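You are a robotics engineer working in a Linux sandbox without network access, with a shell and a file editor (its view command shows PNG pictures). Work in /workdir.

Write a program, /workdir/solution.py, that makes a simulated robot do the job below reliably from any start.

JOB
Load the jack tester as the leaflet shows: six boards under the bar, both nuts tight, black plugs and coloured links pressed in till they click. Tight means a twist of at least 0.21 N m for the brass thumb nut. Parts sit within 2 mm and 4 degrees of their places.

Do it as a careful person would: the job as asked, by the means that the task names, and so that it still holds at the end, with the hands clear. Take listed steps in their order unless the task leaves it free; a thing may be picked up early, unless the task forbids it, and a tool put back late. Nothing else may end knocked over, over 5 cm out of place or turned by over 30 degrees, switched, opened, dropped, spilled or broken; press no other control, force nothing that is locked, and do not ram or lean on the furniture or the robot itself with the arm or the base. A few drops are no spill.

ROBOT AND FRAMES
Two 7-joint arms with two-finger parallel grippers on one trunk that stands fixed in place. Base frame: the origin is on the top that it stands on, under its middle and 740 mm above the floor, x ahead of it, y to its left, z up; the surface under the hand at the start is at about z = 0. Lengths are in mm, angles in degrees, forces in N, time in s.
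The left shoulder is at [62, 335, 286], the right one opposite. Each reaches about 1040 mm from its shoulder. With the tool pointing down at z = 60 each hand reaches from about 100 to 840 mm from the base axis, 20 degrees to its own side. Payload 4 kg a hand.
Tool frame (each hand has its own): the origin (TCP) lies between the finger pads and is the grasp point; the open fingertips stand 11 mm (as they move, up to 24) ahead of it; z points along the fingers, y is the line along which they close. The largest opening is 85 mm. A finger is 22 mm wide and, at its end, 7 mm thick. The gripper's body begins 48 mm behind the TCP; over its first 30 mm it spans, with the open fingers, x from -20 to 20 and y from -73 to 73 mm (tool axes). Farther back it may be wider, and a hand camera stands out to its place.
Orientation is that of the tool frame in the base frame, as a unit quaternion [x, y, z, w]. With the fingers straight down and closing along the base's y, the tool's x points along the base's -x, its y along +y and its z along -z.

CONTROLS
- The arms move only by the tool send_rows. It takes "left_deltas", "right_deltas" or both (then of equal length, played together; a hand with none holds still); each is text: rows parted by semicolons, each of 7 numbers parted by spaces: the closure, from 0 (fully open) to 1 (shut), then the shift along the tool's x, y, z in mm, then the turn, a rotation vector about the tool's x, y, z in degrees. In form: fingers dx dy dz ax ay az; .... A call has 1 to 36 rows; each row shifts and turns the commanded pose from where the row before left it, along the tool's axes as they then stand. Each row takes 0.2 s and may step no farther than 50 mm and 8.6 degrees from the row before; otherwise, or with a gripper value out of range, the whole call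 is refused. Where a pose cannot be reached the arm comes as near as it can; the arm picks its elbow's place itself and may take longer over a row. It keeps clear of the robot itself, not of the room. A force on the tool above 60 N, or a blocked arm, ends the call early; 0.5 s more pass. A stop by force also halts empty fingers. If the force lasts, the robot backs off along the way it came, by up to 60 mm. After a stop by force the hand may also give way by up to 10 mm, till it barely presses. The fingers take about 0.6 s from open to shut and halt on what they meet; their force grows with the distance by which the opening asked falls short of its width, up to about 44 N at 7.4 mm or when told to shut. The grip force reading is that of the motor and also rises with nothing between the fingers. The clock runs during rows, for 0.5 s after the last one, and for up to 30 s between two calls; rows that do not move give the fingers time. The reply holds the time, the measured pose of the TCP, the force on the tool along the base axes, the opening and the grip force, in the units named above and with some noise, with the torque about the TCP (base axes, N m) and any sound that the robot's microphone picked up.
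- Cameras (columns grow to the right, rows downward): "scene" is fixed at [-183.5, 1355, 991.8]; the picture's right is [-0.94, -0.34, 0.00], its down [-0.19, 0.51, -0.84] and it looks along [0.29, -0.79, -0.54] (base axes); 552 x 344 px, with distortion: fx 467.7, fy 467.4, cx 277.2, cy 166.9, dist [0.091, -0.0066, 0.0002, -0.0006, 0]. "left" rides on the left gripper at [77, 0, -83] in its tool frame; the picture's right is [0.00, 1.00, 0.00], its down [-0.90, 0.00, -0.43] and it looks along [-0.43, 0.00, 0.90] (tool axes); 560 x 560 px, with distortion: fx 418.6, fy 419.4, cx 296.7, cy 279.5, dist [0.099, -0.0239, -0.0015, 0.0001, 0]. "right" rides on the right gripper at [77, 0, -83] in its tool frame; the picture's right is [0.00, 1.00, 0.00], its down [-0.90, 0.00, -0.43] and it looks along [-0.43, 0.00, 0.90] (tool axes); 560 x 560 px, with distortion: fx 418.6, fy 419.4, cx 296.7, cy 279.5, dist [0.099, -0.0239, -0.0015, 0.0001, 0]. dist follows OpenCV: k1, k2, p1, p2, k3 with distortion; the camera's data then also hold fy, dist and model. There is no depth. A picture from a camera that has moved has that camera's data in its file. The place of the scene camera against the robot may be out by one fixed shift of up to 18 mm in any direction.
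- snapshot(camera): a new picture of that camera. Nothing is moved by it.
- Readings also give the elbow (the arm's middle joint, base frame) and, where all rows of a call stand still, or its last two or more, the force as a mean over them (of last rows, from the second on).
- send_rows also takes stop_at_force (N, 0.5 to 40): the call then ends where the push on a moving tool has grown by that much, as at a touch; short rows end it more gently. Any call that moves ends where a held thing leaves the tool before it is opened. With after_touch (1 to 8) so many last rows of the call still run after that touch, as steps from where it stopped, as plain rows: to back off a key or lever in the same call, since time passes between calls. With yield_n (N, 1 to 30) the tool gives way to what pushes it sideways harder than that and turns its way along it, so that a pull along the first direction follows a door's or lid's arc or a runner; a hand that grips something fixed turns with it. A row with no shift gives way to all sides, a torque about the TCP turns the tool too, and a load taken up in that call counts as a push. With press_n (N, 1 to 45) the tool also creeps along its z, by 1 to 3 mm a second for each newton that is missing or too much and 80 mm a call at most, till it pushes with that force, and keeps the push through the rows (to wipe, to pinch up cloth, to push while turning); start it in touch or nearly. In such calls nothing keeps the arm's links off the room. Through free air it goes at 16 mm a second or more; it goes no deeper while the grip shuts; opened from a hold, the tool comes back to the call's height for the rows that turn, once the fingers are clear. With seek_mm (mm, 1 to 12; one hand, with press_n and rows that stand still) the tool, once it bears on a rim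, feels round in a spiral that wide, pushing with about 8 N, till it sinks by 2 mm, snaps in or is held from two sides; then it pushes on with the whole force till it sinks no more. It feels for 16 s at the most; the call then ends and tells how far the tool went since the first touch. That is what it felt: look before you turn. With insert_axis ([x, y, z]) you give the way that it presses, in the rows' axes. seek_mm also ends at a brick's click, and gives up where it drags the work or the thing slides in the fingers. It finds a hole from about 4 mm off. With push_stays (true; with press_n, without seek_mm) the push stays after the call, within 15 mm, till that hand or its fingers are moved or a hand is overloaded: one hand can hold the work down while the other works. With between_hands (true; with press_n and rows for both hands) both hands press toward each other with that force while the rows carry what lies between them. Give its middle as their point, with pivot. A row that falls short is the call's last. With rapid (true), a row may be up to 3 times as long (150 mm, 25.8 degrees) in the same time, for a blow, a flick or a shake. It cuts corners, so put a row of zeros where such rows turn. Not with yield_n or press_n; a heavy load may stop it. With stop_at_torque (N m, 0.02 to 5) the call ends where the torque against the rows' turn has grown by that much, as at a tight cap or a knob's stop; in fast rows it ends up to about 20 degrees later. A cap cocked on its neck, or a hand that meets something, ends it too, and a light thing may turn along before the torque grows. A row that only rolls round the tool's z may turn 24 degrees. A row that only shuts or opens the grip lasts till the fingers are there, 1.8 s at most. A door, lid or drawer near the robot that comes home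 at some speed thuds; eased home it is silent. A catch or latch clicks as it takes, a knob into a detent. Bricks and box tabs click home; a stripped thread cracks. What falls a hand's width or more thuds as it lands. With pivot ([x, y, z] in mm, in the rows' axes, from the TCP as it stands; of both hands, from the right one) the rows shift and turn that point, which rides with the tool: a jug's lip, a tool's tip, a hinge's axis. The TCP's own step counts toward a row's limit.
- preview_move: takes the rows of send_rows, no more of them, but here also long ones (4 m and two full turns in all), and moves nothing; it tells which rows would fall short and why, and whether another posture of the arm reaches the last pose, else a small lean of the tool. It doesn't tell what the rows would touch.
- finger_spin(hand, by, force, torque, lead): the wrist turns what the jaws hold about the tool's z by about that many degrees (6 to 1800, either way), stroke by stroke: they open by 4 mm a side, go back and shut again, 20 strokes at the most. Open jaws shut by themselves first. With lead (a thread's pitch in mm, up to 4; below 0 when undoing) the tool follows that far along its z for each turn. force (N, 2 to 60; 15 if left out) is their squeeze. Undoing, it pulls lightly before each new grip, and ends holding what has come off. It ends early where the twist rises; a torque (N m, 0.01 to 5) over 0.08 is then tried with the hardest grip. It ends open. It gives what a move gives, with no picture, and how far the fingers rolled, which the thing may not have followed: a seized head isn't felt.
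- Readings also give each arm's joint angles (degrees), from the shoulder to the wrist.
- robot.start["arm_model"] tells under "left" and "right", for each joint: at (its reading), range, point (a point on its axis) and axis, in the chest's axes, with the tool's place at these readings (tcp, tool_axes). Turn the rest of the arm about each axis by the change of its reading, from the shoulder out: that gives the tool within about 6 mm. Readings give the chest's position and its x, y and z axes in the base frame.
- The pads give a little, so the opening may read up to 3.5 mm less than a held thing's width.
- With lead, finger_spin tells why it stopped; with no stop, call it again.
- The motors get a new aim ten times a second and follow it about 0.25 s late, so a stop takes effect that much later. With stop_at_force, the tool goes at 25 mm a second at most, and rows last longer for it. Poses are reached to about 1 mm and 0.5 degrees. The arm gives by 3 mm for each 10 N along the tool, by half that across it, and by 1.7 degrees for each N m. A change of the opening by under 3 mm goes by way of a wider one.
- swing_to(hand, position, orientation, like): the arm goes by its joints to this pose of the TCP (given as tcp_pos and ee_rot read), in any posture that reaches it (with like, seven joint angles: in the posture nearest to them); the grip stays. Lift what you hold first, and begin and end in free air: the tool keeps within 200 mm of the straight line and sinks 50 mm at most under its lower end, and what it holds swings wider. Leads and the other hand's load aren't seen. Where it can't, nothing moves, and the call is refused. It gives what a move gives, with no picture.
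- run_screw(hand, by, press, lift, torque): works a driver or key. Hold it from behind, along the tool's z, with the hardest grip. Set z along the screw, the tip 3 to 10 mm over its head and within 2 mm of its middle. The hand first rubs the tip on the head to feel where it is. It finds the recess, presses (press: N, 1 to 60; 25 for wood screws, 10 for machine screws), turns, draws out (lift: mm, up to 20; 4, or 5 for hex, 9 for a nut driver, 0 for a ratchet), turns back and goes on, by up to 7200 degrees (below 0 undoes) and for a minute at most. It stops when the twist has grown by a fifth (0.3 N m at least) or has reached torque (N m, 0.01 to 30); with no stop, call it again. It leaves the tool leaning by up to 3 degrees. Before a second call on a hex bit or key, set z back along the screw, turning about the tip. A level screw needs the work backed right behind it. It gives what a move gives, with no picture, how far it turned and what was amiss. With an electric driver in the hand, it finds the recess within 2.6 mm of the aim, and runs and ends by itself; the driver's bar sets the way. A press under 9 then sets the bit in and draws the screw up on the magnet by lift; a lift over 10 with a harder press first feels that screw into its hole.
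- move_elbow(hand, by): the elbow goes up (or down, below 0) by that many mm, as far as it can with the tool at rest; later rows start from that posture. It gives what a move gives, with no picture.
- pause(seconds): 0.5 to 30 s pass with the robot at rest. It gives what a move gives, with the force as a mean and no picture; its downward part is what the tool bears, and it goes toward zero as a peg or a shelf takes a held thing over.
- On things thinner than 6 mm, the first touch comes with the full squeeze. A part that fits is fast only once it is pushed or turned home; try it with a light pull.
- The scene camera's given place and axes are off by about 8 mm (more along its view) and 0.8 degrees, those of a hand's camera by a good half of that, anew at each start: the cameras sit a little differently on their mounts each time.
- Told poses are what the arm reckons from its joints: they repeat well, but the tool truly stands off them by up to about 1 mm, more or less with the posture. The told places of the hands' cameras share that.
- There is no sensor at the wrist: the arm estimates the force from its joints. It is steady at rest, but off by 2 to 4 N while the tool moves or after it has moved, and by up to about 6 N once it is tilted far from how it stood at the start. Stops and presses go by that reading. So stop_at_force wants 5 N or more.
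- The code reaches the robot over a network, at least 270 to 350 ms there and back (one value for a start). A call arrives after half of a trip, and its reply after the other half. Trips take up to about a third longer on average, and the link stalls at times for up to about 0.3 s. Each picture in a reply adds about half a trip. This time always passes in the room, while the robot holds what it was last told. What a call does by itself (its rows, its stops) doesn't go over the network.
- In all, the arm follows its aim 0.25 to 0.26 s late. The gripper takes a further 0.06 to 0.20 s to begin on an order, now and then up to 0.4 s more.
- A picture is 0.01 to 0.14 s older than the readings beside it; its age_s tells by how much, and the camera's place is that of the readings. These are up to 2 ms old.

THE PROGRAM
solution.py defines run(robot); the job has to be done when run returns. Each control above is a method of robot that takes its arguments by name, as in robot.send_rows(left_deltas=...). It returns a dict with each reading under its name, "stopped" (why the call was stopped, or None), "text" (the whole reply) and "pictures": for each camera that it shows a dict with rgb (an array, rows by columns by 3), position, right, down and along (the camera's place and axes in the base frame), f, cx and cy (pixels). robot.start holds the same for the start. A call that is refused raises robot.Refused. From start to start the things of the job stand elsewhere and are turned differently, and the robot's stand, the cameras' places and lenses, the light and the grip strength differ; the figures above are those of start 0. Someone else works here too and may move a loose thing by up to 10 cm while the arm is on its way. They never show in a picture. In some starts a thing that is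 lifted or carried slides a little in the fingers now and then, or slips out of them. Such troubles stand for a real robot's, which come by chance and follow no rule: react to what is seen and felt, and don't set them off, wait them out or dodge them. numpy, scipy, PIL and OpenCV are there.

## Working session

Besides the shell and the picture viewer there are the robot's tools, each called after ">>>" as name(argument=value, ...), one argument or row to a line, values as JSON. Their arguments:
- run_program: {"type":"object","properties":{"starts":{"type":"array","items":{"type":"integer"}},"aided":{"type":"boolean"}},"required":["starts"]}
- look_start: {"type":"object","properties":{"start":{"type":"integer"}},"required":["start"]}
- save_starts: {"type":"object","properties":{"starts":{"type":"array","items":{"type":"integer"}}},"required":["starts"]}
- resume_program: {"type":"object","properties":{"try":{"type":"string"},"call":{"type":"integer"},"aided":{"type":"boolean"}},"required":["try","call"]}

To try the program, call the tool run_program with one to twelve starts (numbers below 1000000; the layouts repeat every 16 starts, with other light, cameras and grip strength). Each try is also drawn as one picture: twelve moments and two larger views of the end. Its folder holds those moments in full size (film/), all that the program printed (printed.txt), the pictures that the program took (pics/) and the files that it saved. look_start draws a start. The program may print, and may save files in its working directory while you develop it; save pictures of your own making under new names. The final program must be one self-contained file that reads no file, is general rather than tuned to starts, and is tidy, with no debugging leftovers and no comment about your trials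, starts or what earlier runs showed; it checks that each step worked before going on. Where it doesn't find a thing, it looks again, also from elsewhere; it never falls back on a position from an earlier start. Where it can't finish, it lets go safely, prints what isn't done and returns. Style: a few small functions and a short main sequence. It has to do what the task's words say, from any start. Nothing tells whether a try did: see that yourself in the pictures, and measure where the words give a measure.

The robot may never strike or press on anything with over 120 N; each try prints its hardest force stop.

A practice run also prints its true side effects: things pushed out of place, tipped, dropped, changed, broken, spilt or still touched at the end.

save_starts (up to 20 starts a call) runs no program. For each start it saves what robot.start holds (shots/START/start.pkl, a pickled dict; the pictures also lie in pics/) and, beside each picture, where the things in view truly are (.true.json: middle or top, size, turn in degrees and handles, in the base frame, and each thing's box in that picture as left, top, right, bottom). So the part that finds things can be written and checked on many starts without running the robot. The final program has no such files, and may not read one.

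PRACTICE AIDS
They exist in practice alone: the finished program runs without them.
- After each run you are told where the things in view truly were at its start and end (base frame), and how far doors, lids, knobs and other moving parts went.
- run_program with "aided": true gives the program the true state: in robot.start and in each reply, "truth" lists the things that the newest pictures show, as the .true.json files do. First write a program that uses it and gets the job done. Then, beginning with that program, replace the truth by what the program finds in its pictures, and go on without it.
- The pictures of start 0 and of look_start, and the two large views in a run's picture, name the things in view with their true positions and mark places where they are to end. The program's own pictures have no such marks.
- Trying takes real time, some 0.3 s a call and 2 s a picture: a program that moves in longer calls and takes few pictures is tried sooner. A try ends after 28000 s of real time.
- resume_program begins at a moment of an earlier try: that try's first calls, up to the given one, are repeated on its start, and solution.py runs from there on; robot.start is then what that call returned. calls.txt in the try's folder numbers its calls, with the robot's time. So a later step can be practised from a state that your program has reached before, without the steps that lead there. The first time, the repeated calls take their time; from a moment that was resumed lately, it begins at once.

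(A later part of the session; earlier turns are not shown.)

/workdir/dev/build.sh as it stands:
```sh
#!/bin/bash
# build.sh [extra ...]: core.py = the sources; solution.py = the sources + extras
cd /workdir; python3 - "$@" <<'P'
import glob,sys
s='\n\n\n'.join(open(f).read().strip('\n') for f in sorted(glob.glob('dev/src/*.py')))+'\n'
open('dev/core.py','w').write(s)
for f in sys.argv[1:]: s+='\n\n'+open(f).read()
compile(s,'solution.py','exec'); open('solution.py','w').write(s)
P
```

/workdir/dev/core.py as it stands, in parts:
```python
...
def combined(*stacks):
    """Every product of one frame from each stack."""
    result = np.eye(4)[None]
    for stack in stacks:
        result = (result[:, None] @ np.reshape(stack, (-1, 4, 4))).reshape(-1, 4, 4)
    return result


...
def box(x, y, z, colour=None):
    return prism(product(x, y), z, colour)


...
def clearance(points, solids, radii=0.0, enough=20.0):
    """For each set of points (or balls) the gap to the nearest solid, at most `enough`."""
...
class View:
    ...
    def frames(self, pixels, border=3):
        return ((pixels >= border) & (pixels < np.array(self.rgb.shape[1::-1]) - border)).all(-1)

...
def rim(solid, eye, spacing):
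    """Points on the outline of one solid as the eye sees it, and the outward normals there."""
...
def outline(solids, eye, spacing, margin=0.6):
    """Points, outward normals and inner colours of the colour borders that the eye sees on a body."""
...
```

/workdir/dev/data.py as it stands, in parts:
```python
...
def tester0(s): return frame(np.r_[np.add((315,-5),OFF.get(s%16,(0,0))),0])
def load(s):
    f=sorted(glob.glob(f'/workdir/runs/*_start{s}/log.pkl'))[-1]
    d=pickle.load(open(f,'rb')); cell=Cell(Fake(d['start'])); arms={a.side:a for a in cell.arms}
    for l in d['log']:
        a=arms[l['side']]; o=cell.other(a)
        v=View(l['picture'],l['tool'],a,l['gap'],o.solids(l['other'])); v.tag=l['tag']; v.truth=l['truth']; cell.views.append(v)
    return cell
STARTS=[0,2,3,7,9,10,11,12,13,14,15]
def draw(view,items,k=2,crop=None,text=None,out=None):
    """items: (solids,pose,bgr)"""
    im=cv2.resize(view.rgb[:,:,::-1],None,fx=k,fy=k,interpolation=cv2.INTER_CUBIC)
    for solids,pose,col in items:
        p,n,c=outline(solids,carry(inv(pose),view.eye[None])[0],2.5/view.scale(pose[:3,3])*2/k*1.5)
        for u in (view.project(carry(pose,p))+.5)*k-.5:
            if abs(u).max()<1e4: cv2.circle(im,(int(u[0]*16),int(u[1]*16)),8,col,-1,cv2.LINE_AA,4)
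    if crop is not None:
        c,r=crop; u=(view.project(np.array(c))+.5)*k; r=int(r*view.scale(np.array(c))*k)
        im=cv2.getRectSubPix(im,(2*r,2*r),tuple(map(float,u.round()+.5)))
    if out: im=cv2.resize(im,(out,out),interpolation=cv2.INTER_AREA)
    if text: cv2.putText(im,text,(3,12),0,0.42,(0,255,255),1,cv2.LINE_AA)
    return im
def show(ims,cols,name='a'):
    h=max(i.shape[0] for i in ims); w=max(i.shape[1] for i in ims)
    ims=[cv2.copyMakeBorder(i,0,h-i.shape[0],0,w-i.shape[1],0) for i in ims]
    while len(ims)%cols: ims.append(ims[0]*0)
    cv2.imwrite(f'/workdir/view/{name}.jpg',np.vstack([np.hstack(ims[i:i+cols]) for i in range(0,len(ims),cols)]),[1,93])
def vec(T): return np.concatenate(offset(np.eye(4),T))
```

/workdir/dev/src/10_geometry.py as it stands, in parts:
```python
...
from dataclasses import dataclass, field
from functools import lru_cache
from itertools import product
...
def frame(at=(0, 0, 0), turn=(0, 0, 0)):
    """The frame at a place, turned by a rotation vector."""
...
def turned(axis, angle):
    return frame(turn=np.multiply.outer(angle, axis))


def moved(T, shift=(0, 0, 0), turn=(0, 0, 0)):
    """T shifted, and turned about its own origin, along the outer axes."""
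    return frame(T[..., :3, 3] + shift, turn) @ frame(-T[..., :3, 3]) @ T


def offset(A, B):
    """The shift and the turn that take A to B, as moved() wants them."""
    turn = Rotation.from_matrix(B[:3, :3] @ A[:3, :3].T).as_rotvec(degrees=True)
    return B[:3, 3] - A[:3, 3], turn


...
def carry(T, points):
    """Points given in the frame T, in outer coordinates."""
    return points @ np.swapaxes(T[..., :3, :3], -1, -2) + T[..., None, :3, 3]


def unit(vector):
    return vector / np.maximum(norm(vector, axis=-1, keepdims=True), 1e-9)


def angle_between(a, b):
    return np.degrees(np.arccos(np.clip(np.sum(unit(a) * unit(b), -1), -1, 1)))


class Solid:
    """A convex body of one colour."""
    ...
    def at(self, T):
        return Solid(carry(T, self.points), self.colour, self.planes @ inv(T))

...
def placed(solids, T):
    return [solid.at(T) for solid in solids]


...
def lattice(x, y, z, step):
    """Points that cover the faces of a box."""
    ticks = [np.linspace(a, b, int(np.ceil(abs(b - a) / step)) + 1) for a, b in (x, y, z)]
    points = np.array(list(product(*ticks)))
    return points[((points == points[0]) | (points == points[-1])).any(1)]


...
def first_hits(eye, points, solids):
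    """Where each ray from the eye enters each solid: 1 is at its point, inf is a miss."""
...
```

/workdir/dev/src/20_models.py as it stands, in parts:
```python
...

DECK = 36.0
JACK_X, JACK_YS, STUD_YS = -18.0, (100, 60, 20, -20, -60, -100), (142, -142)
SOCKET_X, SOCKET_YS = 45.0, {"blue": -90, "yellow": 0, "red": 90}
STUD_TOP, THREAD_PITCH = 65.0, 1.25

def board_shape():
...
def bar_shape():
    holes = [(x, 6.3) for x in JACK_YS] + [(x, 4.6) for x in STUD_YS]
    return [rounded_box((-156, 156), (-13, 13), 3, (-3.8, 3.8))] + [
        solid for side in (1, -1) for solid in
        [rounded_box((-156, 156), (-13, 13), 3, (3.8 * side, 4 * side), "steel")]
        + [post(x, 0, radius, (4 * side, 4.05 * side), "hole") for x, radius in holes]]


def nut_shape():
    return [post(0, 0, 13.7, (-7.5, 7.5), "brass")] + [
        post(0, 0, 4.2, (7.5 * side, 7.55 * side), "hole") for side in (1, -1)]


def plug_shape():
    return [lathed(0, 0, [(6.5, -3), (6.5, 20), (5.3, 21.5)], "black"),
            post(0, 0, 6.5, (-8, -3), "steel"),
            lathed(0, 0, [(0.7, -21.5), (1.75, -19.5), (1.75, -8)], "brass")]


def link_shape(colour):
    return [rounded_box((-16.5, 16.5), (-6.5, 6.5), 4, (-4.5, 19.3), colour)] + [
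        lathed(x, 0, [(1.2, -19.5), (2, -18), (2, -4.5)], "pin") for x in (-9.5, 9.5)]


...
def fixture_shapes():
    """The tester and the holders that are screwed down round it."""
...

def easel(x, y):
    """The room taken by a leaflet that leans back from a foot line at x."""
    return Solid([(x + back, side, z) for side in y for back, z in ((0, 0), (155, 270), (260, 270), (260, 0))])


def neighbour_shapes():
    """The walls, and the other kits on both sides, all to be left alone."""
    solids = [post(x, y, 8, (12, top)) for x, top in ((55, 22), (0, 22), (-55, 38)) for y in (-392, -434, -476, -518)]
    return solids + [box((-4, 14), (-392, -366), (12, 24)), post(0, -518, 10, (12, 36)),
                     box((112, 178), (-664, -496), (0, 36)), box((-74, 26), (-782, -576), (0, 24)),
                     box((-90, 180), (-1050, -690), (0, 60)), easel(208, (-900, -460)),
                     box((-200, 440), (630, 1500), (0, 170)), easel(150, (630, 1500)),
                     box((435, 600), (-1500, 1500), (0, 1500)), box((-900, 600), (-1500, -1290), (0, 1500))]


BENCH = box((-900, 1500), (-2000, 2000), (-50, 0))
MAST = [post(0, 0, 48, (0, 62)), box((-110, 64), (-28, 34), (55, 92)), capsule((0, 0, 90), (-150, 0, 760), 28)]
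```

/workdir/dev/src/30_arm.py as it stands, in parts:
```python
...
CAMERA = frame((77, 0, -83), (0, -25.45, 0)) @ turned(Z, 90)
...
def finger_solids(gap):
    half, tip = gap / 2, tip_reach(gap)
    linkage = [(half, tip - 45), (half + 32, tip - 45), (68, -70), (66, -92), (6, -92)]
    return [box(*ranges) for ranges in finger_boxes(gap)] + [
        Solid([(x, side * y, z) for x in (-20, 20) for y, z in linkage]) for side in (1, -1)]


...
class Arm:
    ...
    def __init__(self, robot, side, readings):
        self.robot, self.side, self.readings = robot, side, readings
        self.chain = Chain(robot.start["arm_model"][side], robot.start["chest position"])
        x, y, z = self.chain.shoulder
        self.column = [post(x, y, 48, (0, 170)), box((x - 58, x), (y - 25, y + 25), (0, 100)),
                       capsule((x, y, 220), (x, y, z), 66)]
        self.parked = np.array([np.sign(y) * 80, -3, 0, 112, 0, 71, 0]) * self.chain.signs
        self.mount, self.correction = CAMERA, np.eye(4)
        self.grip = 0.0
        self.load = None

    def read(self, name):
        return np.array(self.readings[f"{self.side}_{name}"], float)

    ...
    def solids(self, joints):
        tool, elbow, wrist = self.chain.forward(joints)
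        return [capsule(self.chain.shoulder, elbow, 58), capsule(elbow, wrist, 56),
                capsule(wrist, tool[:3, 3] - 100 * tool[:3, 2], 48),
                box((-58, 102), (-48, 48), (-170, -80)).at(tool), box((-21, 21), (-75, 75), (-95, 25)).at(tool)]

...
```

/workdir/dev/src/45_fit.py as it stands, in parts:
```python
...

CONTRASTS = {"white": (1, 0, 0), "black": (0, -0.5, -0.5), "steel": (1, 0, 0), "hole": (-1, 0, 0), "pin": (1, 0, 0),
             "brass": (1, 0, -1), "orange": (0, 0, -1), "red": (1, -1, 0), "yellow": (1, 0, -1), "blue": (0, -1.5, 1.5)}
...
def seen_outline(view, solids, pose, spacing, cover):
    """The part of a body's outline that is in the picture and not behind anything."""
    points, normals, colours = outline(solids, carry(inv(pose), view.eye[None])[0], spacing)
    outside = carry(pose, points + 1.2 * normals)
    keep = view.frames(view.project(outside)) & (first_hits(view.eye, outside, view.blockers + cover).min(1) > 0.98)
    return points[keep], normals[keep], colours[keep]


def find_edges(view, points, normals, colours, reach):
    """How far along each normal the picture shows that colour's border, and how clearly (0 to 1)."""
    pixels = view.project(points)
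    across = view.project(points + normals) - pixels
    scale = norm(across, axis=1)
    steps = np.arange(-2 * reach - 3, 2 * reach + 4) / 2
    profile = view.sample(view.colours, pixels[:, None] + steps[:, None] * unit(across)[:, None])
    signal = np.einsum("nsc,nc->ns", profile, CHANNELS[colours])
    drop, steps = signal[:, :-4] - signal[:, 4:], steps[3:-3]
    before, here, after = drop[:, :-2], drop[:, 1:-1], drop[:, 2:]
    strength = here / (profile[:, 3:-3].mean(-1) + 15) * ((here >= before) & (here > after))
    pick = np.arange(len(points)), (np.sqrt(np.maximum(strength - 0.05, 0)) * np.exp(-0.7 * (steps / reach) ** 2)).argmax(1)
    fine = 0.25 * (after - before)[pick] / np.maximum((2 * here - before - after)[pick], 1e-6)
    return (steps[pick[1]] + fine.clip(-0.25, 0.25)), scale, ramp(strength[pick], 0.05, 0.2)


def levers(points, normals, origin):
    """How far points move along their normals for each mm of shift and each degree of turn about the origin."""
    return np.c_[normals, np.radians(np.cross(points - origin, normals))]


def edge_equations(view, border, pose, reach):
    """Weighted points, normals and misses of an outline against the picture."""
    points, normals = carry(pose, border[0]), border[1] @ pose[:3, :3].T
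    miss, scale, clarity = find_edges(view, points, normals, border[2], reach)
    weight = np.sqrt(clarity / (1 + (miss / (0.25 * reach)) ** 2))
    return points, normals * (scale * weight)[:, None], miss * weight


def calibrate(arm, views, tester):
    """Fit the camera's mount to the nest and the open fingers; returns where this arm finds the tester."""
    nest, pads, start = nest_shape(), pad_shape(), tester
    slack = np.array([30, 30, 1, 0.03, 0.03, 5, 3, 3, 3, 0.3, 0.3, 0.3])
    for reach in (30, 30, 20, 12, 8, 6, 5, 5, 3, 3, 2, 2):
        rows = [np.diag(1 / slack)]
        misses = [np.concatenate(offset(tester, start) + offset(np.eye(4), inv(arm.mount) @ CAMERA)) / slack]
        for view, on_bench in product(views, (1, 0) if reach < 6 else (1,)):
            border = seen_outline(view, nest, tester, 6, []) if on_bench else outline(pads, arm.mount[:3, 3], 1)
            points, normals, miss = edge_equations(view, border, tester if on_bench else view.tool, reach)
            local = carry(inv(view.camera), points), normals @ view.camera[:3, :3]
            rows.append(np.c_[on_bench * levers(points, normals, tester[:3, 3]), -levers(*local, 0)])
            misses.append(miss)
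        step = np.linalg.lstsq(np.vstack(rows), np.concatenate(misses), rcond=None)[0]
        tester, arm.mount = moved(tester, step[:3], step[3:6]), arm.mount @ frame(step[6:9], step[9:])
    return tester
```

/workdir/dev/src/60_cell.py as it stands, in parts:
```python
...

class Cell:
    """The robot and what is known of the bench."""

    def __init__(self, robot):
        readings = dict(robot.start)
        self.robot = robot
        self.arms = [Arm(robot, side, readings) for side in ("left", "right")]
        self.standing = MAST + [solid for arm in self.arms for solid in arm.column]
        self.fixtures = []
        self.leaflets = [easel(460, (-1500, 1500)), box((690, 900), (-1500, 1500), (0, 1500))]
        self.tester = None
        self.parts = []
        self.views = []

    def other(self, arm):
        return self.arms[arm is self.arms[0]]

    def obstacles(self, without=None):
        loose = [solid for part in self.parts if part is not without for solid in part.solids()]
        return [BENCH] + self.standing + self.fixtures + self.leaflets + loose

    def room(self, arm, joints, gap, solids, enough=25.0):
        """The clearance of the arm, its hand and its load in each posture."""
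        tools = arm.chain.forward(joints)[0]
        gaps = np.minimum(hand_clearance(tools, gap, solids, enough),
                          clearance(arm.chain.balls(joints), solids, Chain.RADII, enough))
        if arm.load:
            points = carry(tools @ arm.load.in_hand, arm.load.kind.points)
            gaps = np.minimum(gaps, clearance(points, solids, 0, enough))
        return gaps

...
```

View /workdir/view/a.jpg

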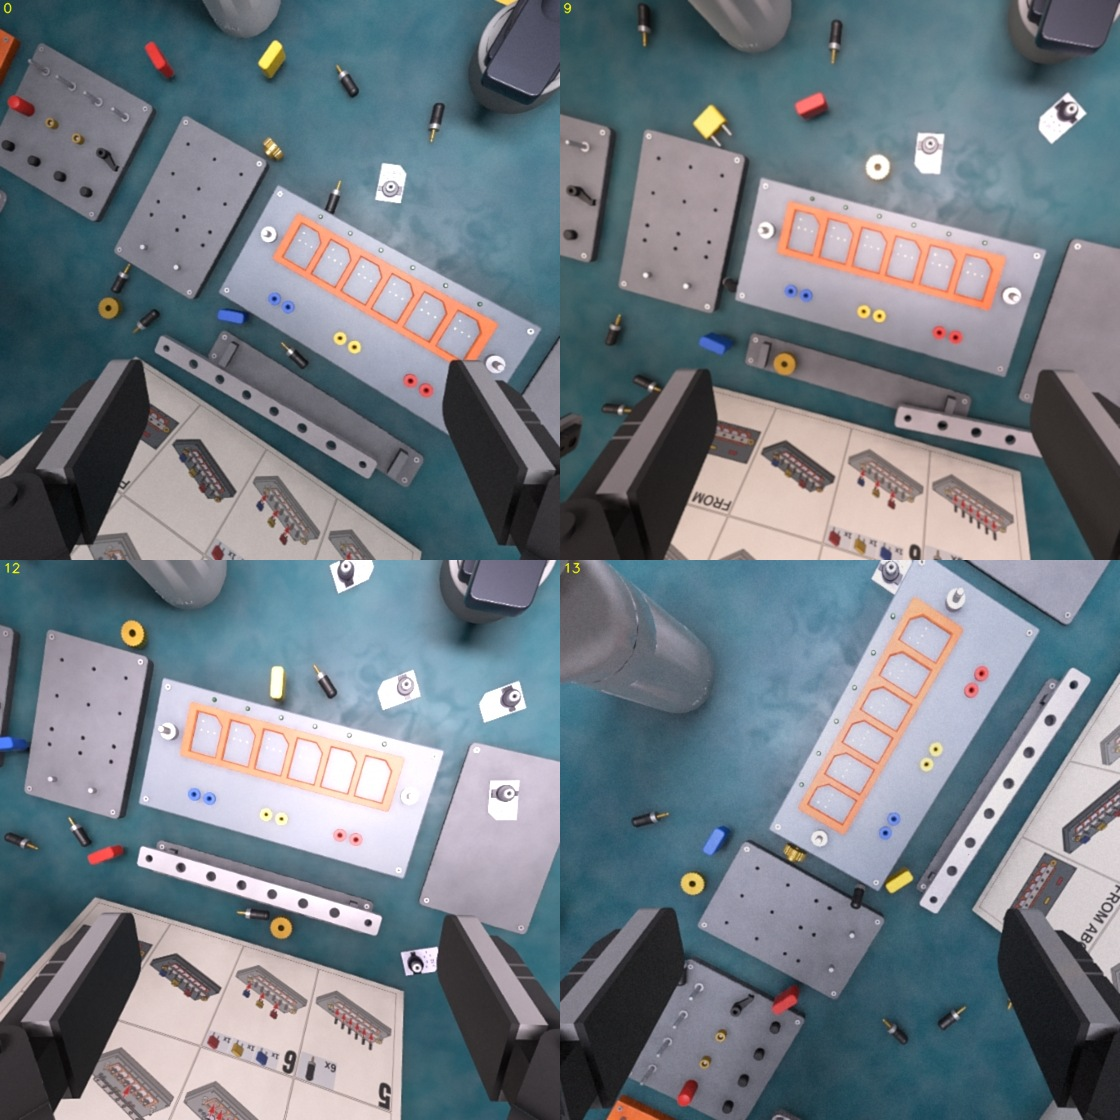

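```bash
cd /workdir
cat > dev/src/40_view.py <<'P'
# ---------------------------------------------------------------- pictures

ANY = (-9, 9)
PALETTE = {  # the mix of red, green and blue that it stands out by; ranges of redness, blueness and brightness
    "white": ((1, 0, 0), (-0.12, 0.1), (-0.15, 0.1), (0.25, 9)),
    "paper": ((1, 0, 0), (-0.02, 0.15), (-0.25, -0.07), (-0.4, 9)),
    "steel": ((1, 0, 0), (-0.15, 0.1), (-0.15, 0.1), (-0.3, 9)),
    "pin": ((1, 0, 0), (-0.25, 0.3), (-0.9, 0.1), (-0.9, 9)),
    "black": ((0, -0.5, -0.5), (-0.15, 0.2), (-0.2, 0.2), (-9, -0.35)),
    "hole": ((-1, 0, 0), ANY, ANY, (-9, 0)),
    "brass": ((1, 0, -1), (-0.1, 0.35), (-1.1, -0.2), ANY),
    "yellow": ((1, 0, -1), (-0.1, 0.25), (-9, -0.2), ANY),
    "orange": ((0, 0, -1), (0.15, 0.9), (-9, -0.15), ANY),
    "red": ((1, -1, 0), (0.4, 9), (-0.2, 0.15), ANY),
    "blue": ((0, -1.5, 1.5), ANY, (0.28, 9), ANY)}
COLOURS = list(PALETTE)
CHANNELS = np.array([entry[0] for entry in PALETTE.values()], np.float32)
RANGES = np.array([entry[1:] for entry in PALETTE.values()], np.float32)


def ramp(value, low, high):
    return np.clip((value - low) / (high - low), 0, 1)


class View:
    """A hand camera's picture, with where it was taken from."""

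    def __init__(self, picture, tool, arm, gap, blockers):
        self.rgb, self.arm = cv2.GaussianBlur(picture["rgb"], (0, 0), 0.6), arm
        self.brightness = float(np.percentile(self.rgb[::4, ::4, 1], 55))
        self.matrix = np.array([[picture["f"], 0, picture["cx"]],
                                [0, picture.get("fy", picture["f"]), picture["cy"]], [0, 0, 1]])
        self.lens = np.array(picture.get("dist", np.zeros(5)), float)
        axes = np.array([picture["right"], picture["down"], picture["along"]]).T
        self.told = frame(tool[:3, 3], Rotation.from_matrix(axes @ CAMERA[:3, :3].T).as_rotvec(degrees=True))
        self.blockers = blockers + placed(finger_solids(round(gap)), self.tool)

    @property
    def tool(self):
        return self.arm.correction @ self.told

    @property
    def camera(self):
        return self.tool @ self.arm.mount

    @property
    def eye(self):
        return self.camera[:3, 3]

    def project(self, points, pose=np.eye(4)):
        """The pixels of points that are given in the frame `pose`."""
        x, y, depth = np.moveaxis(carry((inv(self.camera) @ pose).astype(points.dtype), points), -1, 0)
        x, y = x / np.maximum(depth, 5), y / np.maximum(depth, 5)
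        k1, k2, p1, p2, k3 = self.lens.tolist()
        (fx, _, cx), (_, fy, cy), _ = self.matrix.tolist()
        r2 = np.minimum(x * x + y * y, 1.3)
        swell = 1 + r2 * (k1 + r2 * (k2 + r2 * k3)) + 2 * (p1 * y + p2 * x)
        return np.stack([(x * swell + p2 * r2) * fx + cx, (y * swell + p1 * r2) * fy + cy], -1)

    def on_level(self, pixels, height):
        """The points at a height that these pixels show."""
        flat = cv2.undistortPoints(np.reshape(pixels, (-1, 1, 2)).astype(float), self.matrix, self.lens)[:, 0]
        return self.slid(carry(self.camera, np.c_[flat, np.ones(len(flat))]), height)

    def slid(self, points, height):
        """Points moved along their lines of sight to a height."""
        eye = self.eye
        return eye + (points - eye) * ((height - eye[2]) / np.minimum(points[..., 2] - eye[2], -0.02))[..., None]

    def shows(self, points, cover=()):
        """Which points are in the picture and not behind anything."""
        pixels = self.project(points)
        framed = ((pixels >= 3) & (pixels < np.array(self.rgb.shape[1::-1]) - 3)).all(-1)
        return framed & ~hidden(self.eye, points, self.blockers + list(cover))

    def scale(self, point):
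        """Pixels per mm at a point."""
        camera = self.camera
        return self.matrix[0, 0] / max((point - camera[:3, 3]) @ camera[:3, 2], 20)

    def sample(self, pixels):
        """The colours at these pixels, without the camera's cast."""
        flat = pixels.reshape(-1, pixels.shape[-2], 2).astype(np.float32)
        values = cv2.remap(self.rgb, flat, None, cv2.INTER_LINEAR, borderMode=cv2.BORDER_REPLICATE)
        return values.reshape(pixels.shape[:-1] + (3,)) * self.arm.gains

    def likeness(self, samples, colours):
        """How well samples fit colours of the palette, from 0 to 1."""
        red, green, blue = np.moveaxis(np.log(samples + 6), -1, 0)
        traits = red - green, blue - green, green - float(np.log(self.brightness + 6))
        off = np.float32(0)
        for n, (trait, soft) in enumerate(zip(traits, (0.15, 0.13, 0.45))):
            off = np.maximum(off, np.maximum(RANGES[:, n, 0][colours] - trait, trait - RANGES[:, n, 1][colours]) / soft)
        return 1 - np.minimum(off, 1)
P
python3 - <<'P'
s=open('dev/src/10_geometry.py').read()
s=s.replace("from functools import lru_cache","from functools import cached_property, lru_cache")
s+='''

def hidden(eye, points, solids):
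    """Which points lie behind a solid, seen from the eye."""
    if not len(points):
        return np.zeros(0, bool)
    middle, spread = (points.min(0) + points.max(0)) / 2, np.ptp(points, axis=0) / 2
    cuts = (np.array([(solid.low - spread, solid.high + spread) for solid in solids]) - eye) / (middle - eye + 1e-9)
    crossed = np.maximum(cuts.min(1).max(1), 0) < np.minimum(cuts.max(1).min(1), 1)
    near = [solid for solid, on_the_way in zip(solids, crossed) if on_the_way]
    return first_hits(eye, points, near or solids[:1]).min(1) < 1 - 3 / norm(points - eye, axis=1)


def directions(count):
    """Unit vectors spread evenly over the sphere."""
    z, angle = 1 - (2 * np.arange(count) + 1) / count, np.arange(count) * np.pi * (3 - 5 ** 0.5)
    return np.c_[np.sqrt(1 - z * z) * np.cos(angle), np.sqrt(1 - z * z) * np.sin(angle), z]


def upright(up):
    """The least turn that takes a vector to the vertical."""
    return frame(turn=unit(np.cross(up, Z) + 1e-7 * X) * angle_between(up, Z)[..., None])
'''
open('dev/src/10_geometry.py','w').write(s)
s=open('dev/src/30_arm.py').read()
s=s.replace("self.mount, self.correction = CAMERA, np.eye(4)","self.mount, self.correction, self.gains = CAMERA, np.eye(4), np.float32((0.97, 1, 0.92))")
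open('dev/src/30_arm.py','w').write(s)
s=open('dev/src/45_fit.py').read()
a=s.index('CONTRASTS'); b=s.index('def rim')
s=s[:a]+s[b:]
s=s.replace('''    outside = carry(pose, points + 1.2 * normals)
    keep = view.frames(view.project(outside)) & (first_hits(view.eye, outside, view.blockers + cover).min(1) > 0.98)
''','''    keep = view.shows(carry(pose, np.vstack([points + normals, points - normals])), cover).reshape(2, -1).all(0)
''').replace("view.sample(view.colours, ","view.sample(")
s=s.replace('''    return points[keep], normals[keep], colours[keep]
''','''    return points[keep], normals[keep], colours[keep], keep.mean()
''').replace("that is in the picture and not behind anything.","that the picture shows, and its share of the whole.")
s=s.replace('''    return tester
''','''    spots = carry(tester, lattice((15, 30), (-100, 100), (DECK, DECK), 5))
    deck = np.vstack([view.sample(view.project(spots))[view.shows(spots)] for view in views])
    deck = deck[deck[:, 1] <= np.median(deck[:, 1])]
    arm.gains = (arm.gains * DECK_TINT / np.median(deck / deck[:, 1:2], 0)).astype(np.float32)
    return tester


def fit(solids, pose, views, cover, slack=(20, 20, 5, 15, 15, 30), axes=np.eye(3), reach=3.0):
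    """Move a body onto its edges in the pictures. Slack is how far it may shift and turn about these axes."""
    start, stiffness = pose, np.kron(np.eye(2), axes.T) / np.array(slack)[:, None]
    spacing = 0.5 + norm(solids[0].high - solids[0].low) / 70
    for n, span in enumerate((reach, reach, reach / 2, 1, 0.7)):
        if n % 2 == 0:
            borders = [(view, seen_outline(view, solids, pose, spacing, cover)) for view in views]
        rows, misses = [stiffness], [stiffness @ np.concatenate(offset(pose, start))]
        for view, border in borders:
            if len(border[0]):
                points, normals, miss = edge_equations(view, border, pose, max(2, round(span * view.scale(pose[:3, 3]))))
                rows.append(0.5 * levers(points, normals, pose[:3, 3]))
                misses.append(0.5 * miss)
        step = np.linalg.lstsq(np.vstack(rows), np.concatenate(misses), rcond=None)[0]
        pose = moved(pose, step[:3], step[3:])
    return pose


def agreement(solids, pose, view, cover):
    """The share of a body's visible outline that the picture bears out, and the share that is visible."""
    spacing = 0.5 + norm(solids[0].high - solids[0].low) / 70
    points, normals, colours, visible = seen_outline(view, solids, pose, spacing, cover)
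    if not len(points):
        return 0.0, 0.0
    points, normals = carry(pose, points), normals @ pose[:3, :3].T
    miss, scale, clarity = find_edges(view, points, normals, colours, max(2, round(view.scale(pose[:3, 3]))))
    close = ramp(np.abs(miss) / np.maximum(1, 0.5 * scale), 1.8, 1)
    return float(np.mean(clarity * close * view.likeness(view.sample(view.project(points - 1.3 * normals)), colours))), visible
''')
open('dev/src/45_fit.py','w').write(s)
s=open('dev/src/20_models.py').read()
s=s.replace("DECK = 36.0","DECK, DECK_TINT = 36.0, (0.95, 1, 1.03)").replace("STUD_TOP, THREAD_PITCH = 65.0","STUD_TOP, THREAD_PITCH = 64.0")
open('dev/src/20_models.py','w').write(s)
s=open('dev/data.py').read()
s=s.replace("u=(view.project(np.array(c))+.5)*k","u=(view.project(np.array([c],float))[0]+.5)*k")
s+='''
def loadcal(s):
    cell=load(s); T=cell.tester=tester0(s)
    try: CAL=pickle.load(open('/workdir/dev/cal2.pkl','rb'))
    except FileNotFoundError: CAL={}
    for a in cell.arms:
        if (s,a.side) not in CAL:
            c=T@inv(calibrate(a,[v for v in cell.views if v.tag=='cal' and v.arm is a],T)); CAL[s,a.side]=a.mount,c,a.gains
            pickle.dump(CAL,open('/workdir/dev/cal2.pkl','wb'))
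        a.mount,a.correction,a.gains=CAL[s,a.side]
    cell.fixtures=placed(fixture_shapes()+neighbour_shapes(),T)
    return cell
'''
open('dev/data.py','w').write(s)
P
dev/build.sh; cat > dev/t_leaf.py <<'P'
from data import *
sheet=[Solid([(x,y,z) for x in(0,297) for y in(-210,210) for z in(0,-.5)],'paper').at(turned(Y,-62))]
def rough(cell,views,poses):
    edge=lattice((0,200),(-210,210),(0,0),25); edge=edge[(edge[:,0]==0)^(abs(edge[:,1])==210)]
    out=np.c_[-1.*(edge[:,0]==0),(edge[:,1]/210).astype(int),0*edge[:,0]]*7
    sc=0
    for v in views:
        a,b=(v.project(edge+k*out,poses@turned(Y,-62)) for k in(-1,1))
        ok=((a>0)&(a<559)&(b>0)&(b<559)).all(-1)&(a[...,1]<350)
        sc=sc+(ok*(v.likeness(v.sample(a),1)-v.likeness(v.sample(b),1))).sum(1)
    return poses[sc.argmax()],sc.max()
ims=[]
for s in STARTS:
    cell=loadcal(s); views=[v for v in cell.views if v.tag!='close']; it=[]
    for yc in (0,-680):
        t=time.time()
        P,sc=rough(cell,views,cell.tester@frame(lattice((150,270),(yc-160,yc+160),(0,0),7)))
        P=fit(sheet,P,views,cell.standing,(30,30,.1,.1,10,5),reach=8)
        print(s,round(sc),vec(inv(cell.tester)@P),round(time.time()-t,1),end=' | '); it.append((sheet,P,(0,255,0)))
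    print()
    if s in(9,13): ims+=[draw(v,it,1) for v in views[-2:-1]]
show(ims,2)
P
cd dev; python3 t_leaf.py
```

```text
0 37 [213.69 -20.08   0.    -0.02   0.13  -0.28] 0.1 | 0 5 [ 219.58 -655.7     0.      0.     -0.41    0.05] 0.1 | 
2 35 [211.41 -12.73   0.01  -0.01  -0.23   0.02] 0.1 | 2 1 [ 152.17 -604.47    0.     -0.      2.19    0.82] 0.1 | 
3 51 [178.13  87.48   0.01  -0.03   0.3    1.04] 0.1 | 3 0 [ 161.05 -527.32   -0.     -0.     -0.04    0.74] 0.1 | 
7 30 [219.74  -0.02   0.01  -0.02  -0.85   0.01] 0.1 | 7 1 [ 148.81 -623.     -0.      0.01   -1.32   -1.05] 0.1 | 
9 32 [201.04   8.61   0.01  -0.02   2.74   1.1 ] 0.1 | 9 6 [ 219.27 -682.03    0.      0.     -0.14   -0.04] 0.1 | 
10 18 [213.37  -6.24   0.     0.01  -1.02  -1.94] 0.1 | 10 1 [ 150.37 -560.28   -0.     -0.      0.28   -0.51] 0.1 | 
11 36 [211.05  -3.51   0.01  -0.02   0.07  -0.95] 0.1 | 11 0 [ 152.12 -838.79   -0.      0.     -0.11   -0.22] 0.1 | 
12 47 [219.13   0.33   0.     0.01  -0.14  -0.01] 0.1 | 12 5 [ 219.33 -604.52    0.      0.     -0.51   -0.02] 0.1 | 
13 33 [188.81  77.29   0.    -0.01  -1.81   2.18] 0.1 | 13 1 [ 166.19 -527.08   -0.     -0.      4.23   -2.16] 0.1 | 
14 54 [202.03 100.88   0.    -0.01  -1.5    0.31] 0.1 | 14 0 [ 150.71 -838.47   -0.      0.     -4.51   -0.42] 0.1 | 
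15 25 [195.06  88.13   0.01   0.     0.     3.92] 0.1 | 15 15 [ 217.06 -631.41   -0.      0.     -1.27   -0.08] 0.1 | 
```

View /workdir/view/a.jpg

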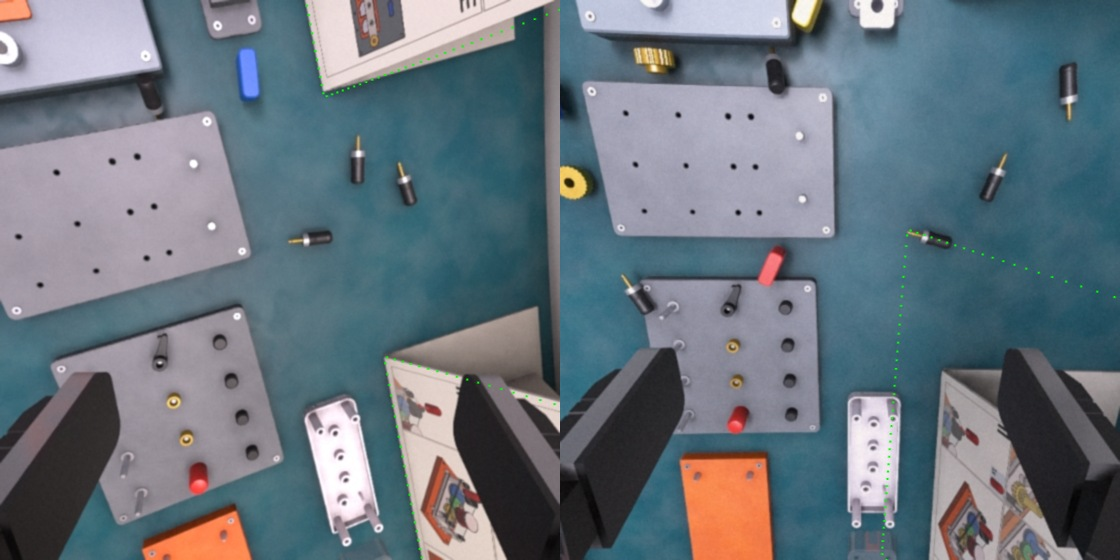

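```bash
cd /workdir && python3 - <<'P'
s=open('dev/src/20_models.py').read()
a=s.index('def easel'); b=s.index('def neighbour_shapes')
s=s[:a]+'''def easel(x, y):
    """The room taken by a leaflet that leans back from a foot line at x."""
    return Solid([(x + back, side, z) for side in y for back, z in ((-2, 0), (138, 266), (195, 266), (195, 0))])


'''+s[b:]
s=s.replace(" easel(208, (-900, -460)),","")
open('dev/src/20_models.py','w').write(s)
P
cat > dev/src/50_parts.py <<'P'
# ---------------------------------------------------------------- the loose parts

@dataclass(eq=False)
class Kind:
    """What is known beforehand about one sort of part. Directions and points are in the part's own frame."""
    name: str
    count: int
    shape: list
    colour: str  # its main colour, with the middle and the radius of that patch
    middle: tuple
    radius: float
    rests: list  # the directions that are up when it lies on a flat surface
    leans: np.ndarray  # other directions that may be up

    @cached_property
    def solids(self):
        return [solid for solid in self.shape if (solid.high - solid.low).min() > 1]

    @cached_property
    def points(self):
        """Points all over its surface."""
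        points = []
        for solid in self.solids:
            cage = lattice(*zip(solid.low, solid.high), 7)
            middle = solid.points.mean(0)
            points += [cage + (middle - cage) * np.array([first_hits(p, middle[None], [solid])[0] for p in cage])]
        return np.vstack(points)

    @cached_property
    def sketches(self):
        """Its outline from each of the SIGHTS, cut down to the same number of points."""
        outlines = [outline(self.shape, 400 * sight, 2.0) for sight in SIGHTS]
        return [np.array([arrays[n][np.linspace(0, len(arrays[n]) - 1, 44).astype(int)] for arrays in outlines], kind)
                for n, kind in enumerate((np.float32, np.float32, int))]

    @cached_property
    def attitudes(self):
        """The ways in which it may lie, each with its patch over the origin and its lowest point on z = 0."""
        poses = upright(np.vstack([self.rests, self.leans])) @ frame(-np.array(self.middle))
        poses[:, 2, 3] -= carry(poses, self.points)[..., 2].min(1)
        return combined(turned(Z, np.arange(0, 360, 15)), poses)


def leaning(angles, ways=1):
    return combined(turned(Z, np.arange(ways) * 360 / ways), turned(Y, np.array(angles)))[:, :3, 2]


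SIGHTS = directions(160)
BOARD = Kind("board", 6, board_shape(), "white", (0, -5, 1.6), 16, [Z], leaning([17], 6))
BAR = Kind("bar", 1, bar_shape(), "hole", (0, 0, 4), 6, [Z], np.array([(0, y, 1) for y in (-1.2, -0.4, 0.4, 1.2)]))
NUT = Kind("nut", 2, nut_shape(), "brass", (0, 0, 0), 13, [Z, X], leaning([15, 30, 45, 60, 75]))
PLUG = Kind("plug", 6, plug_shape(), "black", (0, 0, 9), 8, [Z, X], leaning([15, 30, 45, 60, 75, 105, 125]))
LINKS = [Kind(f"{colour} link", 1, link_shape(colour), colour, (0, 0, 7.4), 12, [Z, Y, -Z, X],
              np.array([up for up in directions(50) if up[1] > 0])) for colour in SOCKET_YS]
KINDS = [BOARD, BAR, NUT, PLUG] + LINKS


@dataclass(eq=False)
class Part:
    kind: Kind
    pose: np.ndarray
    score: float = 0.0
    views: list = field(default_factory=list)  # the pictures that show it where it is now
    in_hand: np.ndarray = None
    seated: bool = False

    @property
    def middle(self):
        return carry(self.pose, np.array([self.kind.middle]))[0]

    def solids(self):
        return placed(self.kind.solids, self.pose)


def rough_scores(kind, poses, view, margin):
    """How well a part in each of many poses would explain the picture."""
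    sights = (unit(np.einsum("nij,ni->nj", poses[:, :3, :3], view.eye - poses[:, :3, 3])) @ SIGHTS.T).argmax(1)
    points, normals, colours = kind.sketches
    inner, outer = (view.sample(view.project((points + step * normals)[sights], poses)) for step in (-margin, margin))
    colours = colours[sights]
    contrast = np.einsum("npc,npc->np", inner - outer, CHANNELS[colours]) / (inner[..., 1] + outer[..., 1] + 30)
    return np.mean(view.likeness(inner, colours) * (0.15 + ramp(contrast, 0.02, 0.2)), 1)


def search(kind, poses, view, enough=0.3):
    """The few best poses near these first guesses."""
    random = np.random.default_rng(0)
    scores = rough_scores(kind, poses, view, 2.5)
    if scores.max() < enough:
        return []
    swing = min(1, 25 / np.ptp(kind.points[:, 0]))
    for shift, turn, margin in ((1.2, 7, 1.8), (0.6, 4, 1.2)):
        best = np.repeat(poses[np.argsort(-scores)[:20]], 30, 0)
        poses = moved(best, random.normal(0, shift, (len(best), 3)) * (1, 1, 0), random.normal(0, turn * swing, (len(best), 3)))
        scores = rough_scores(kind, poses, view, margin).reshape(-1, 30)
        poses, scores = poses[scores.argmax(1) + 30 * np.arange(len(scores))], scores.max(1)
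    return poses[np.argsort(-scores)[:3]] if scores.max() > enough else []


def patches(kind, view, middle, extent, height=12.0):
    """Points at a height that lie in line with blobs of a kind's main colour, the clearest first."""
    step = kind.radius / 4
    ticks = np.arange(-extent - 3 * kind.radius, extent + 3 * kind.radius, step)
    grid = np.stack(np.meshgrid(middle[0] + ticks, middle[1] + ticks, height), -1)[:, :, 0].astype(np.float32)
    like = view.likeness(view.sample(view.project(grid)), COLOURS.index(kind.colour))
    blobs = cv2.GaussianBlur(like, (0, 0), 2.2) - cv2.GaussianBlur(like, (0, 0), 5.5)
    peaks = (blobs > 0.15) & (blobs == cv2.dilate(blobs, np.ones((9, 9))))
    points = grid[peaks][np.argsort(-blobs[peaks])].astype(float)
    return points[np.abs(points - middle)[:, :2].max(1) < extent]


def guesses(kind, point):
    """First guesses for a part whose patch is in line with a point on the surface that it lies on."""
    return combined(frame(point + lattice((-1, 1), (-1, 1), (0, 0), 1) * kind.radius * 0.28), kind.attitudes)


def overlap(part, other):
    if norm(part.middle - other.middle) > 200:
        return False
    return clearance(carry(part.pose, 0.7 * part.kind.points + 0.3 * np.array(part.kind.middle)), other.solids()) < -1.5


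class Scene:
    """What is known of the bench, and how it is found in pictures."""

    def __init__(self, standing):
        self.standing = standing
        self.fixtures = []
        self.leaflets = [easel(420, (-1500, 1500)), box((690, 900), (-1500, 1500), (0, 1500))]
        self.tester = None
        self.parts = []

    def obstacles(self, without=None):
        loose = [solid for part in self.parts if part is not without for solid in part.solids()]
        return [BENCH] + self.standing + self.fixtures + self.leaflets + loose

    def fit_leaflets(self, views):
        sheet = box((0, 297), (-210, 210), (-0.5, 0), "paper").at(turned(Y, -62))
        points, normals = rim(sheet, np.array([-300, 0, 500]), 30)
        self.leaflets = []
        for y, spare in ((0, easel(170, (-300, 320))), (-650, easel(205, (-950, -385)))):
            poses = self.tester @ frame(lattice((150, 270), (y - 160, y + 160), (0, 0), 7))
            scores = sum((view.likeness(view.sample(view.project(points - side * 7 * normals, poses)), COLOURS.index("paper"))
                          * side).sum(1) for view in views for side in (1, -1))
            pose = fit([sheet], poses[scores.argmax()], views, self.standing, (30, 30, 0.01, 0.01, 0.01, 5), reach=8)
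            self.leaflets.append(easel(0, (-212, 212)).at(pose) if scores.max() > 5 else spare.at(self.tester))

    def ground(self, view, point, without=None):
        """Where the line of sight through a point meets what a part could lie on."""
        solids = [BENCH] + self.fixtures + [s for part in self.parts if part.seated and part is not without for s in part.solids()]
        return view.eye + (point - view.eye) * first_hits(view.eye, point[None], solids).min()

    def lowered(self, kind, pose, view, cover):
        """The pose slid along the line of sight till the part rests on something."""
        origin = pose[:3, 3]
        poses = moved(pose, view.slid(origin, origin[2] + np.arange(20, -40, -0.5)) - origin)
        touching = clearance(carry(poses, kind.points), cover, enough=1) < 0.1
        free = np.flatnonzero(~touching[:-1] & touching[1:])
        return poses[free[np.abs(free - 40).argmin()] + 1] if len(free) else pose

    def examine(self, kind, poses, view, cover):
        """The part that explains the picture best near these first guesses, if any does."""
        found = []
        for pose in search(kind, poses, view):
            pose = fit(kind.shape, self.lowered(kind, pose, view, cover), [view], cover, (20, 20, 1, 15, 15, 30), reach=2)
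            score, visible = agreement(kind.shape, pose, view, cover)
            found.append(Part(kind, pose, score * ramp(visible, 0.1, 0.7), [view]))
            if not 0.3 < found[-1].score < 0.8:
                break
        return max(found, key=lambda part: part.score, default=None)

    def spot(self, kind, view, point, cover):
        foot = self.ground(view, point)
        poses = guesses(kind, foot)
        middles = carry(poses, np.array([kind.middle]))[:, 0]
        return self.examine(kind, moved(poses, (view.slid(foot, middles[:, 2]) - foot) * (1, 1, 0)), view, cover)
P
python3 - <<'P'
s=open('/workdir/dev/src/60_cell.py').read()
s=s.replace('class Cell:','class Cell(Scene):').replace('''        self.standing = MAST + [solid for arm in self.arms for solid in arm.column]
        self.fixtures = []
        self.leaflets = [easel(460, (-1500, 1500)), box((690, 900), (-1500, 1500), (0, 1500))]
        self.tester = None
        self.parts = []
''','''        super().__init__(MAST + [solid for arm in self.arms for solid in arm.column])
''')
a=s.index('    def obstacles'); b=s.index('    def room')
s=s[:a]+s[b:]
open('/workdir/dev/src/60_cell.py','w').write(s)
P
cat >> dev/data.py <<'P'
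NAMES={'jack board':'board','clamp bar':'bar','brass thumb nut':'nut','black test plug':'plug','red link plug':'red link','yellow link plug':'yellow link','blue link plug':'blue link'}
def truths(views):
    seen=[]
    for v in views:
        for t in v.truth or []:
            if t['name'] in NAMES and not any(norm(np.subtract(t['centre'],s['centre']))<5 for s in seen): seen.append(t)
    return seen
def centre(p): return carry(p.pose,np.array([[0,0,9.5 if p.kind.name=='board' else 0]]))[0]
def match(p,T):
    c=[t for t in T if NAMES[t['name']]==p.kind.name]
    if not c: return None,99
    t=min(c,key=lambda t:norm(centre(p)-t['centre'])); return t,norm(centre(p)-t['centre'])
def tilt(p): return angle_between(p.pose[:3,2],Z)
P
cat > dev/t_spot.py <<'P'
from data import *
res=[]
for s in map(int,sys.argv[2:]):
    cell=loadcal(s); views=[v for v in cell.views if v.tag!='close']; T=truths(cell.views)
    cell.fit_leaflets(views); cover=cell.obstacles(); t0=time.time(); n={}
    for vi,v in enumerate(views):
        if v.tag!='survey': continue
        for kind in KINDS:
            if kind is BAR: continue
            pts=patches(kind,v,v.on_level([280,250],12)[0],380)
            rel=carry(inv(cell.tester),pts)
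            pts=pts[v.shows(pts,cell.standing+cell.leaflets)&(rel[:,0]>-370)&(rel[:,0]<425)&(rel[:,1]>-600)&(rel[:,1]<615)]
            n[kind.name]=n.get(kind.name,0)+len(pts)
            for p in pts:
                part=cell.spot(kind,v,p,cover)
                if part:
                    t,d=match(part,T); res.append((s,vi,kind.name,part.score,d,t and tuple(t['centre']),tilt(part),t and t['tilt'],draw(v,[(kind.shape,part.pose,(0,255,0))],3,(part.middle,32),out=130,text=f'{s} {kind.name[:4]} {part.score:.2f} {d:.0f}')))
    print(s,n,'%.1fs'%(time.time()-t0),[(l.low-cell.tester[:3,3])[:2].round() for l in cell.leaflets],len(T))
    print('   best',' '.join(f"{NAMES[t['name']][:2]}{max([r[3] for r in res if r[0]==s and r[5]==tuple(t['centre']) and r[4]<8]+[0]):.2f}" for t in T))
pickle.dump(res,open(f'/tmp/res{sys.argv[1]}.pkl','wb'))
P
dev/build.sh; cd dev; export OMP_NUM_THREADS=1; python3 t_spot.py a 0 2 3 7 9 10 > /tmp/a.txt & python3 t_spot.py b 11 12 13 14 15; wait; cat /tmp/a.txt
```

```text
Traceback (most recent call last):
  File "/workdir/dev/t_spot.py", line 15, in <module>
    part=cell.spot(kind,v,p,cover)
  File "/workdir/dev/core.py", line 909, in spot
    return self.examine(kind, moved(poses, (view.slid(foot, middles[:, 2]) - foot) * (1, 1, 0)), view, cover)
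           ~~~~~~~~~~~~^^^^^^^^^^^^^^^^^^^^^^^^^^^^^^^^^^^^^^^^^^^^^^^^^^^^^^^^^^^^^^^^^^^^^^^^^^^^^^^^^^^^^^
  File "/workdir/dev/core.py", line 897, in examine
    for pose in search(kind, poses, view):
                ~~~~~~^^^^^^^^^^^^^^^^^^^
  File "/workdir/dev/core.py", line 821, in search
    scores = rough_scores(kind, poses, view, 2.5)
  File "/workdir/dev/core.py", line 811, in rough_scores
    points, normals, colours = kind.sketches
                               ^^^^^^^^^^^^^
  File "/workdir/dev/core.py", line 766, in sketches
    return [np.array([arrays[n][np.linspace(0, len(arrays[n]) - 1, 44).astype(int)] for arrays in outlines], kind)
                      ~~~~~~~~~^^^^^^^^^^^^^^^^^^^^^^^^^^^^^^^^^^^^^^^^^^^^^^^^^^^^
IndexError: index 0 is out of bounds for axis 0 with size 0
Traceback (most recent call last):
  File "/workdir/dev/t_spot.py", line 15, in <module>
    part=cell.spot(kind,v,p,cover)
  File "/workdir/dev/core.py", line 909, in spot
    return self.examine(kind, moved(poses, (view.slid(foot, middles[:, 2]) - foot) * (1, 1, 0)), view, cover)
           ~~~~~~~~~~~~^^^^^^^^^^^^^^^^^^^^^^^^^^^^^^^^^^^^^^^^^^^^^^^^^^^^^^^^^^^^^^^^^^^^^^^^^^^^^^^^^^^^^^
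  File "/workdir/dev/core.py", line 897, in examine
    for pose in search(kind, poses, view):
                ~~~~~~^^^^^^^^^^^^^^^^^^^
  File "/workdir/dev/core.py", line 821, in search
    scores = rough_scores(kind, poses, view, 2.5)
  File "/workdir/dev/core.py", line 811, in rough_scores
    points, normals, colours = kind.sketches
                               ^^^^^^^^^^^^^
  File "/workdir/dev/core.py", line 766, in sketches
    return [np.array([arrays[n][np.linspace(0, len(arrays[n]) - 1, 44).astype(int)] for arrays in outlines], kind)
                      ~~~~~~~~~^^^^^^^^^^^^^^^^^^^^^^^^^^^^^^^^^^^^^^^^^^^^^^^^^^^^
IndexError: index 0 is out of bounds for axis 0 with size 0
```

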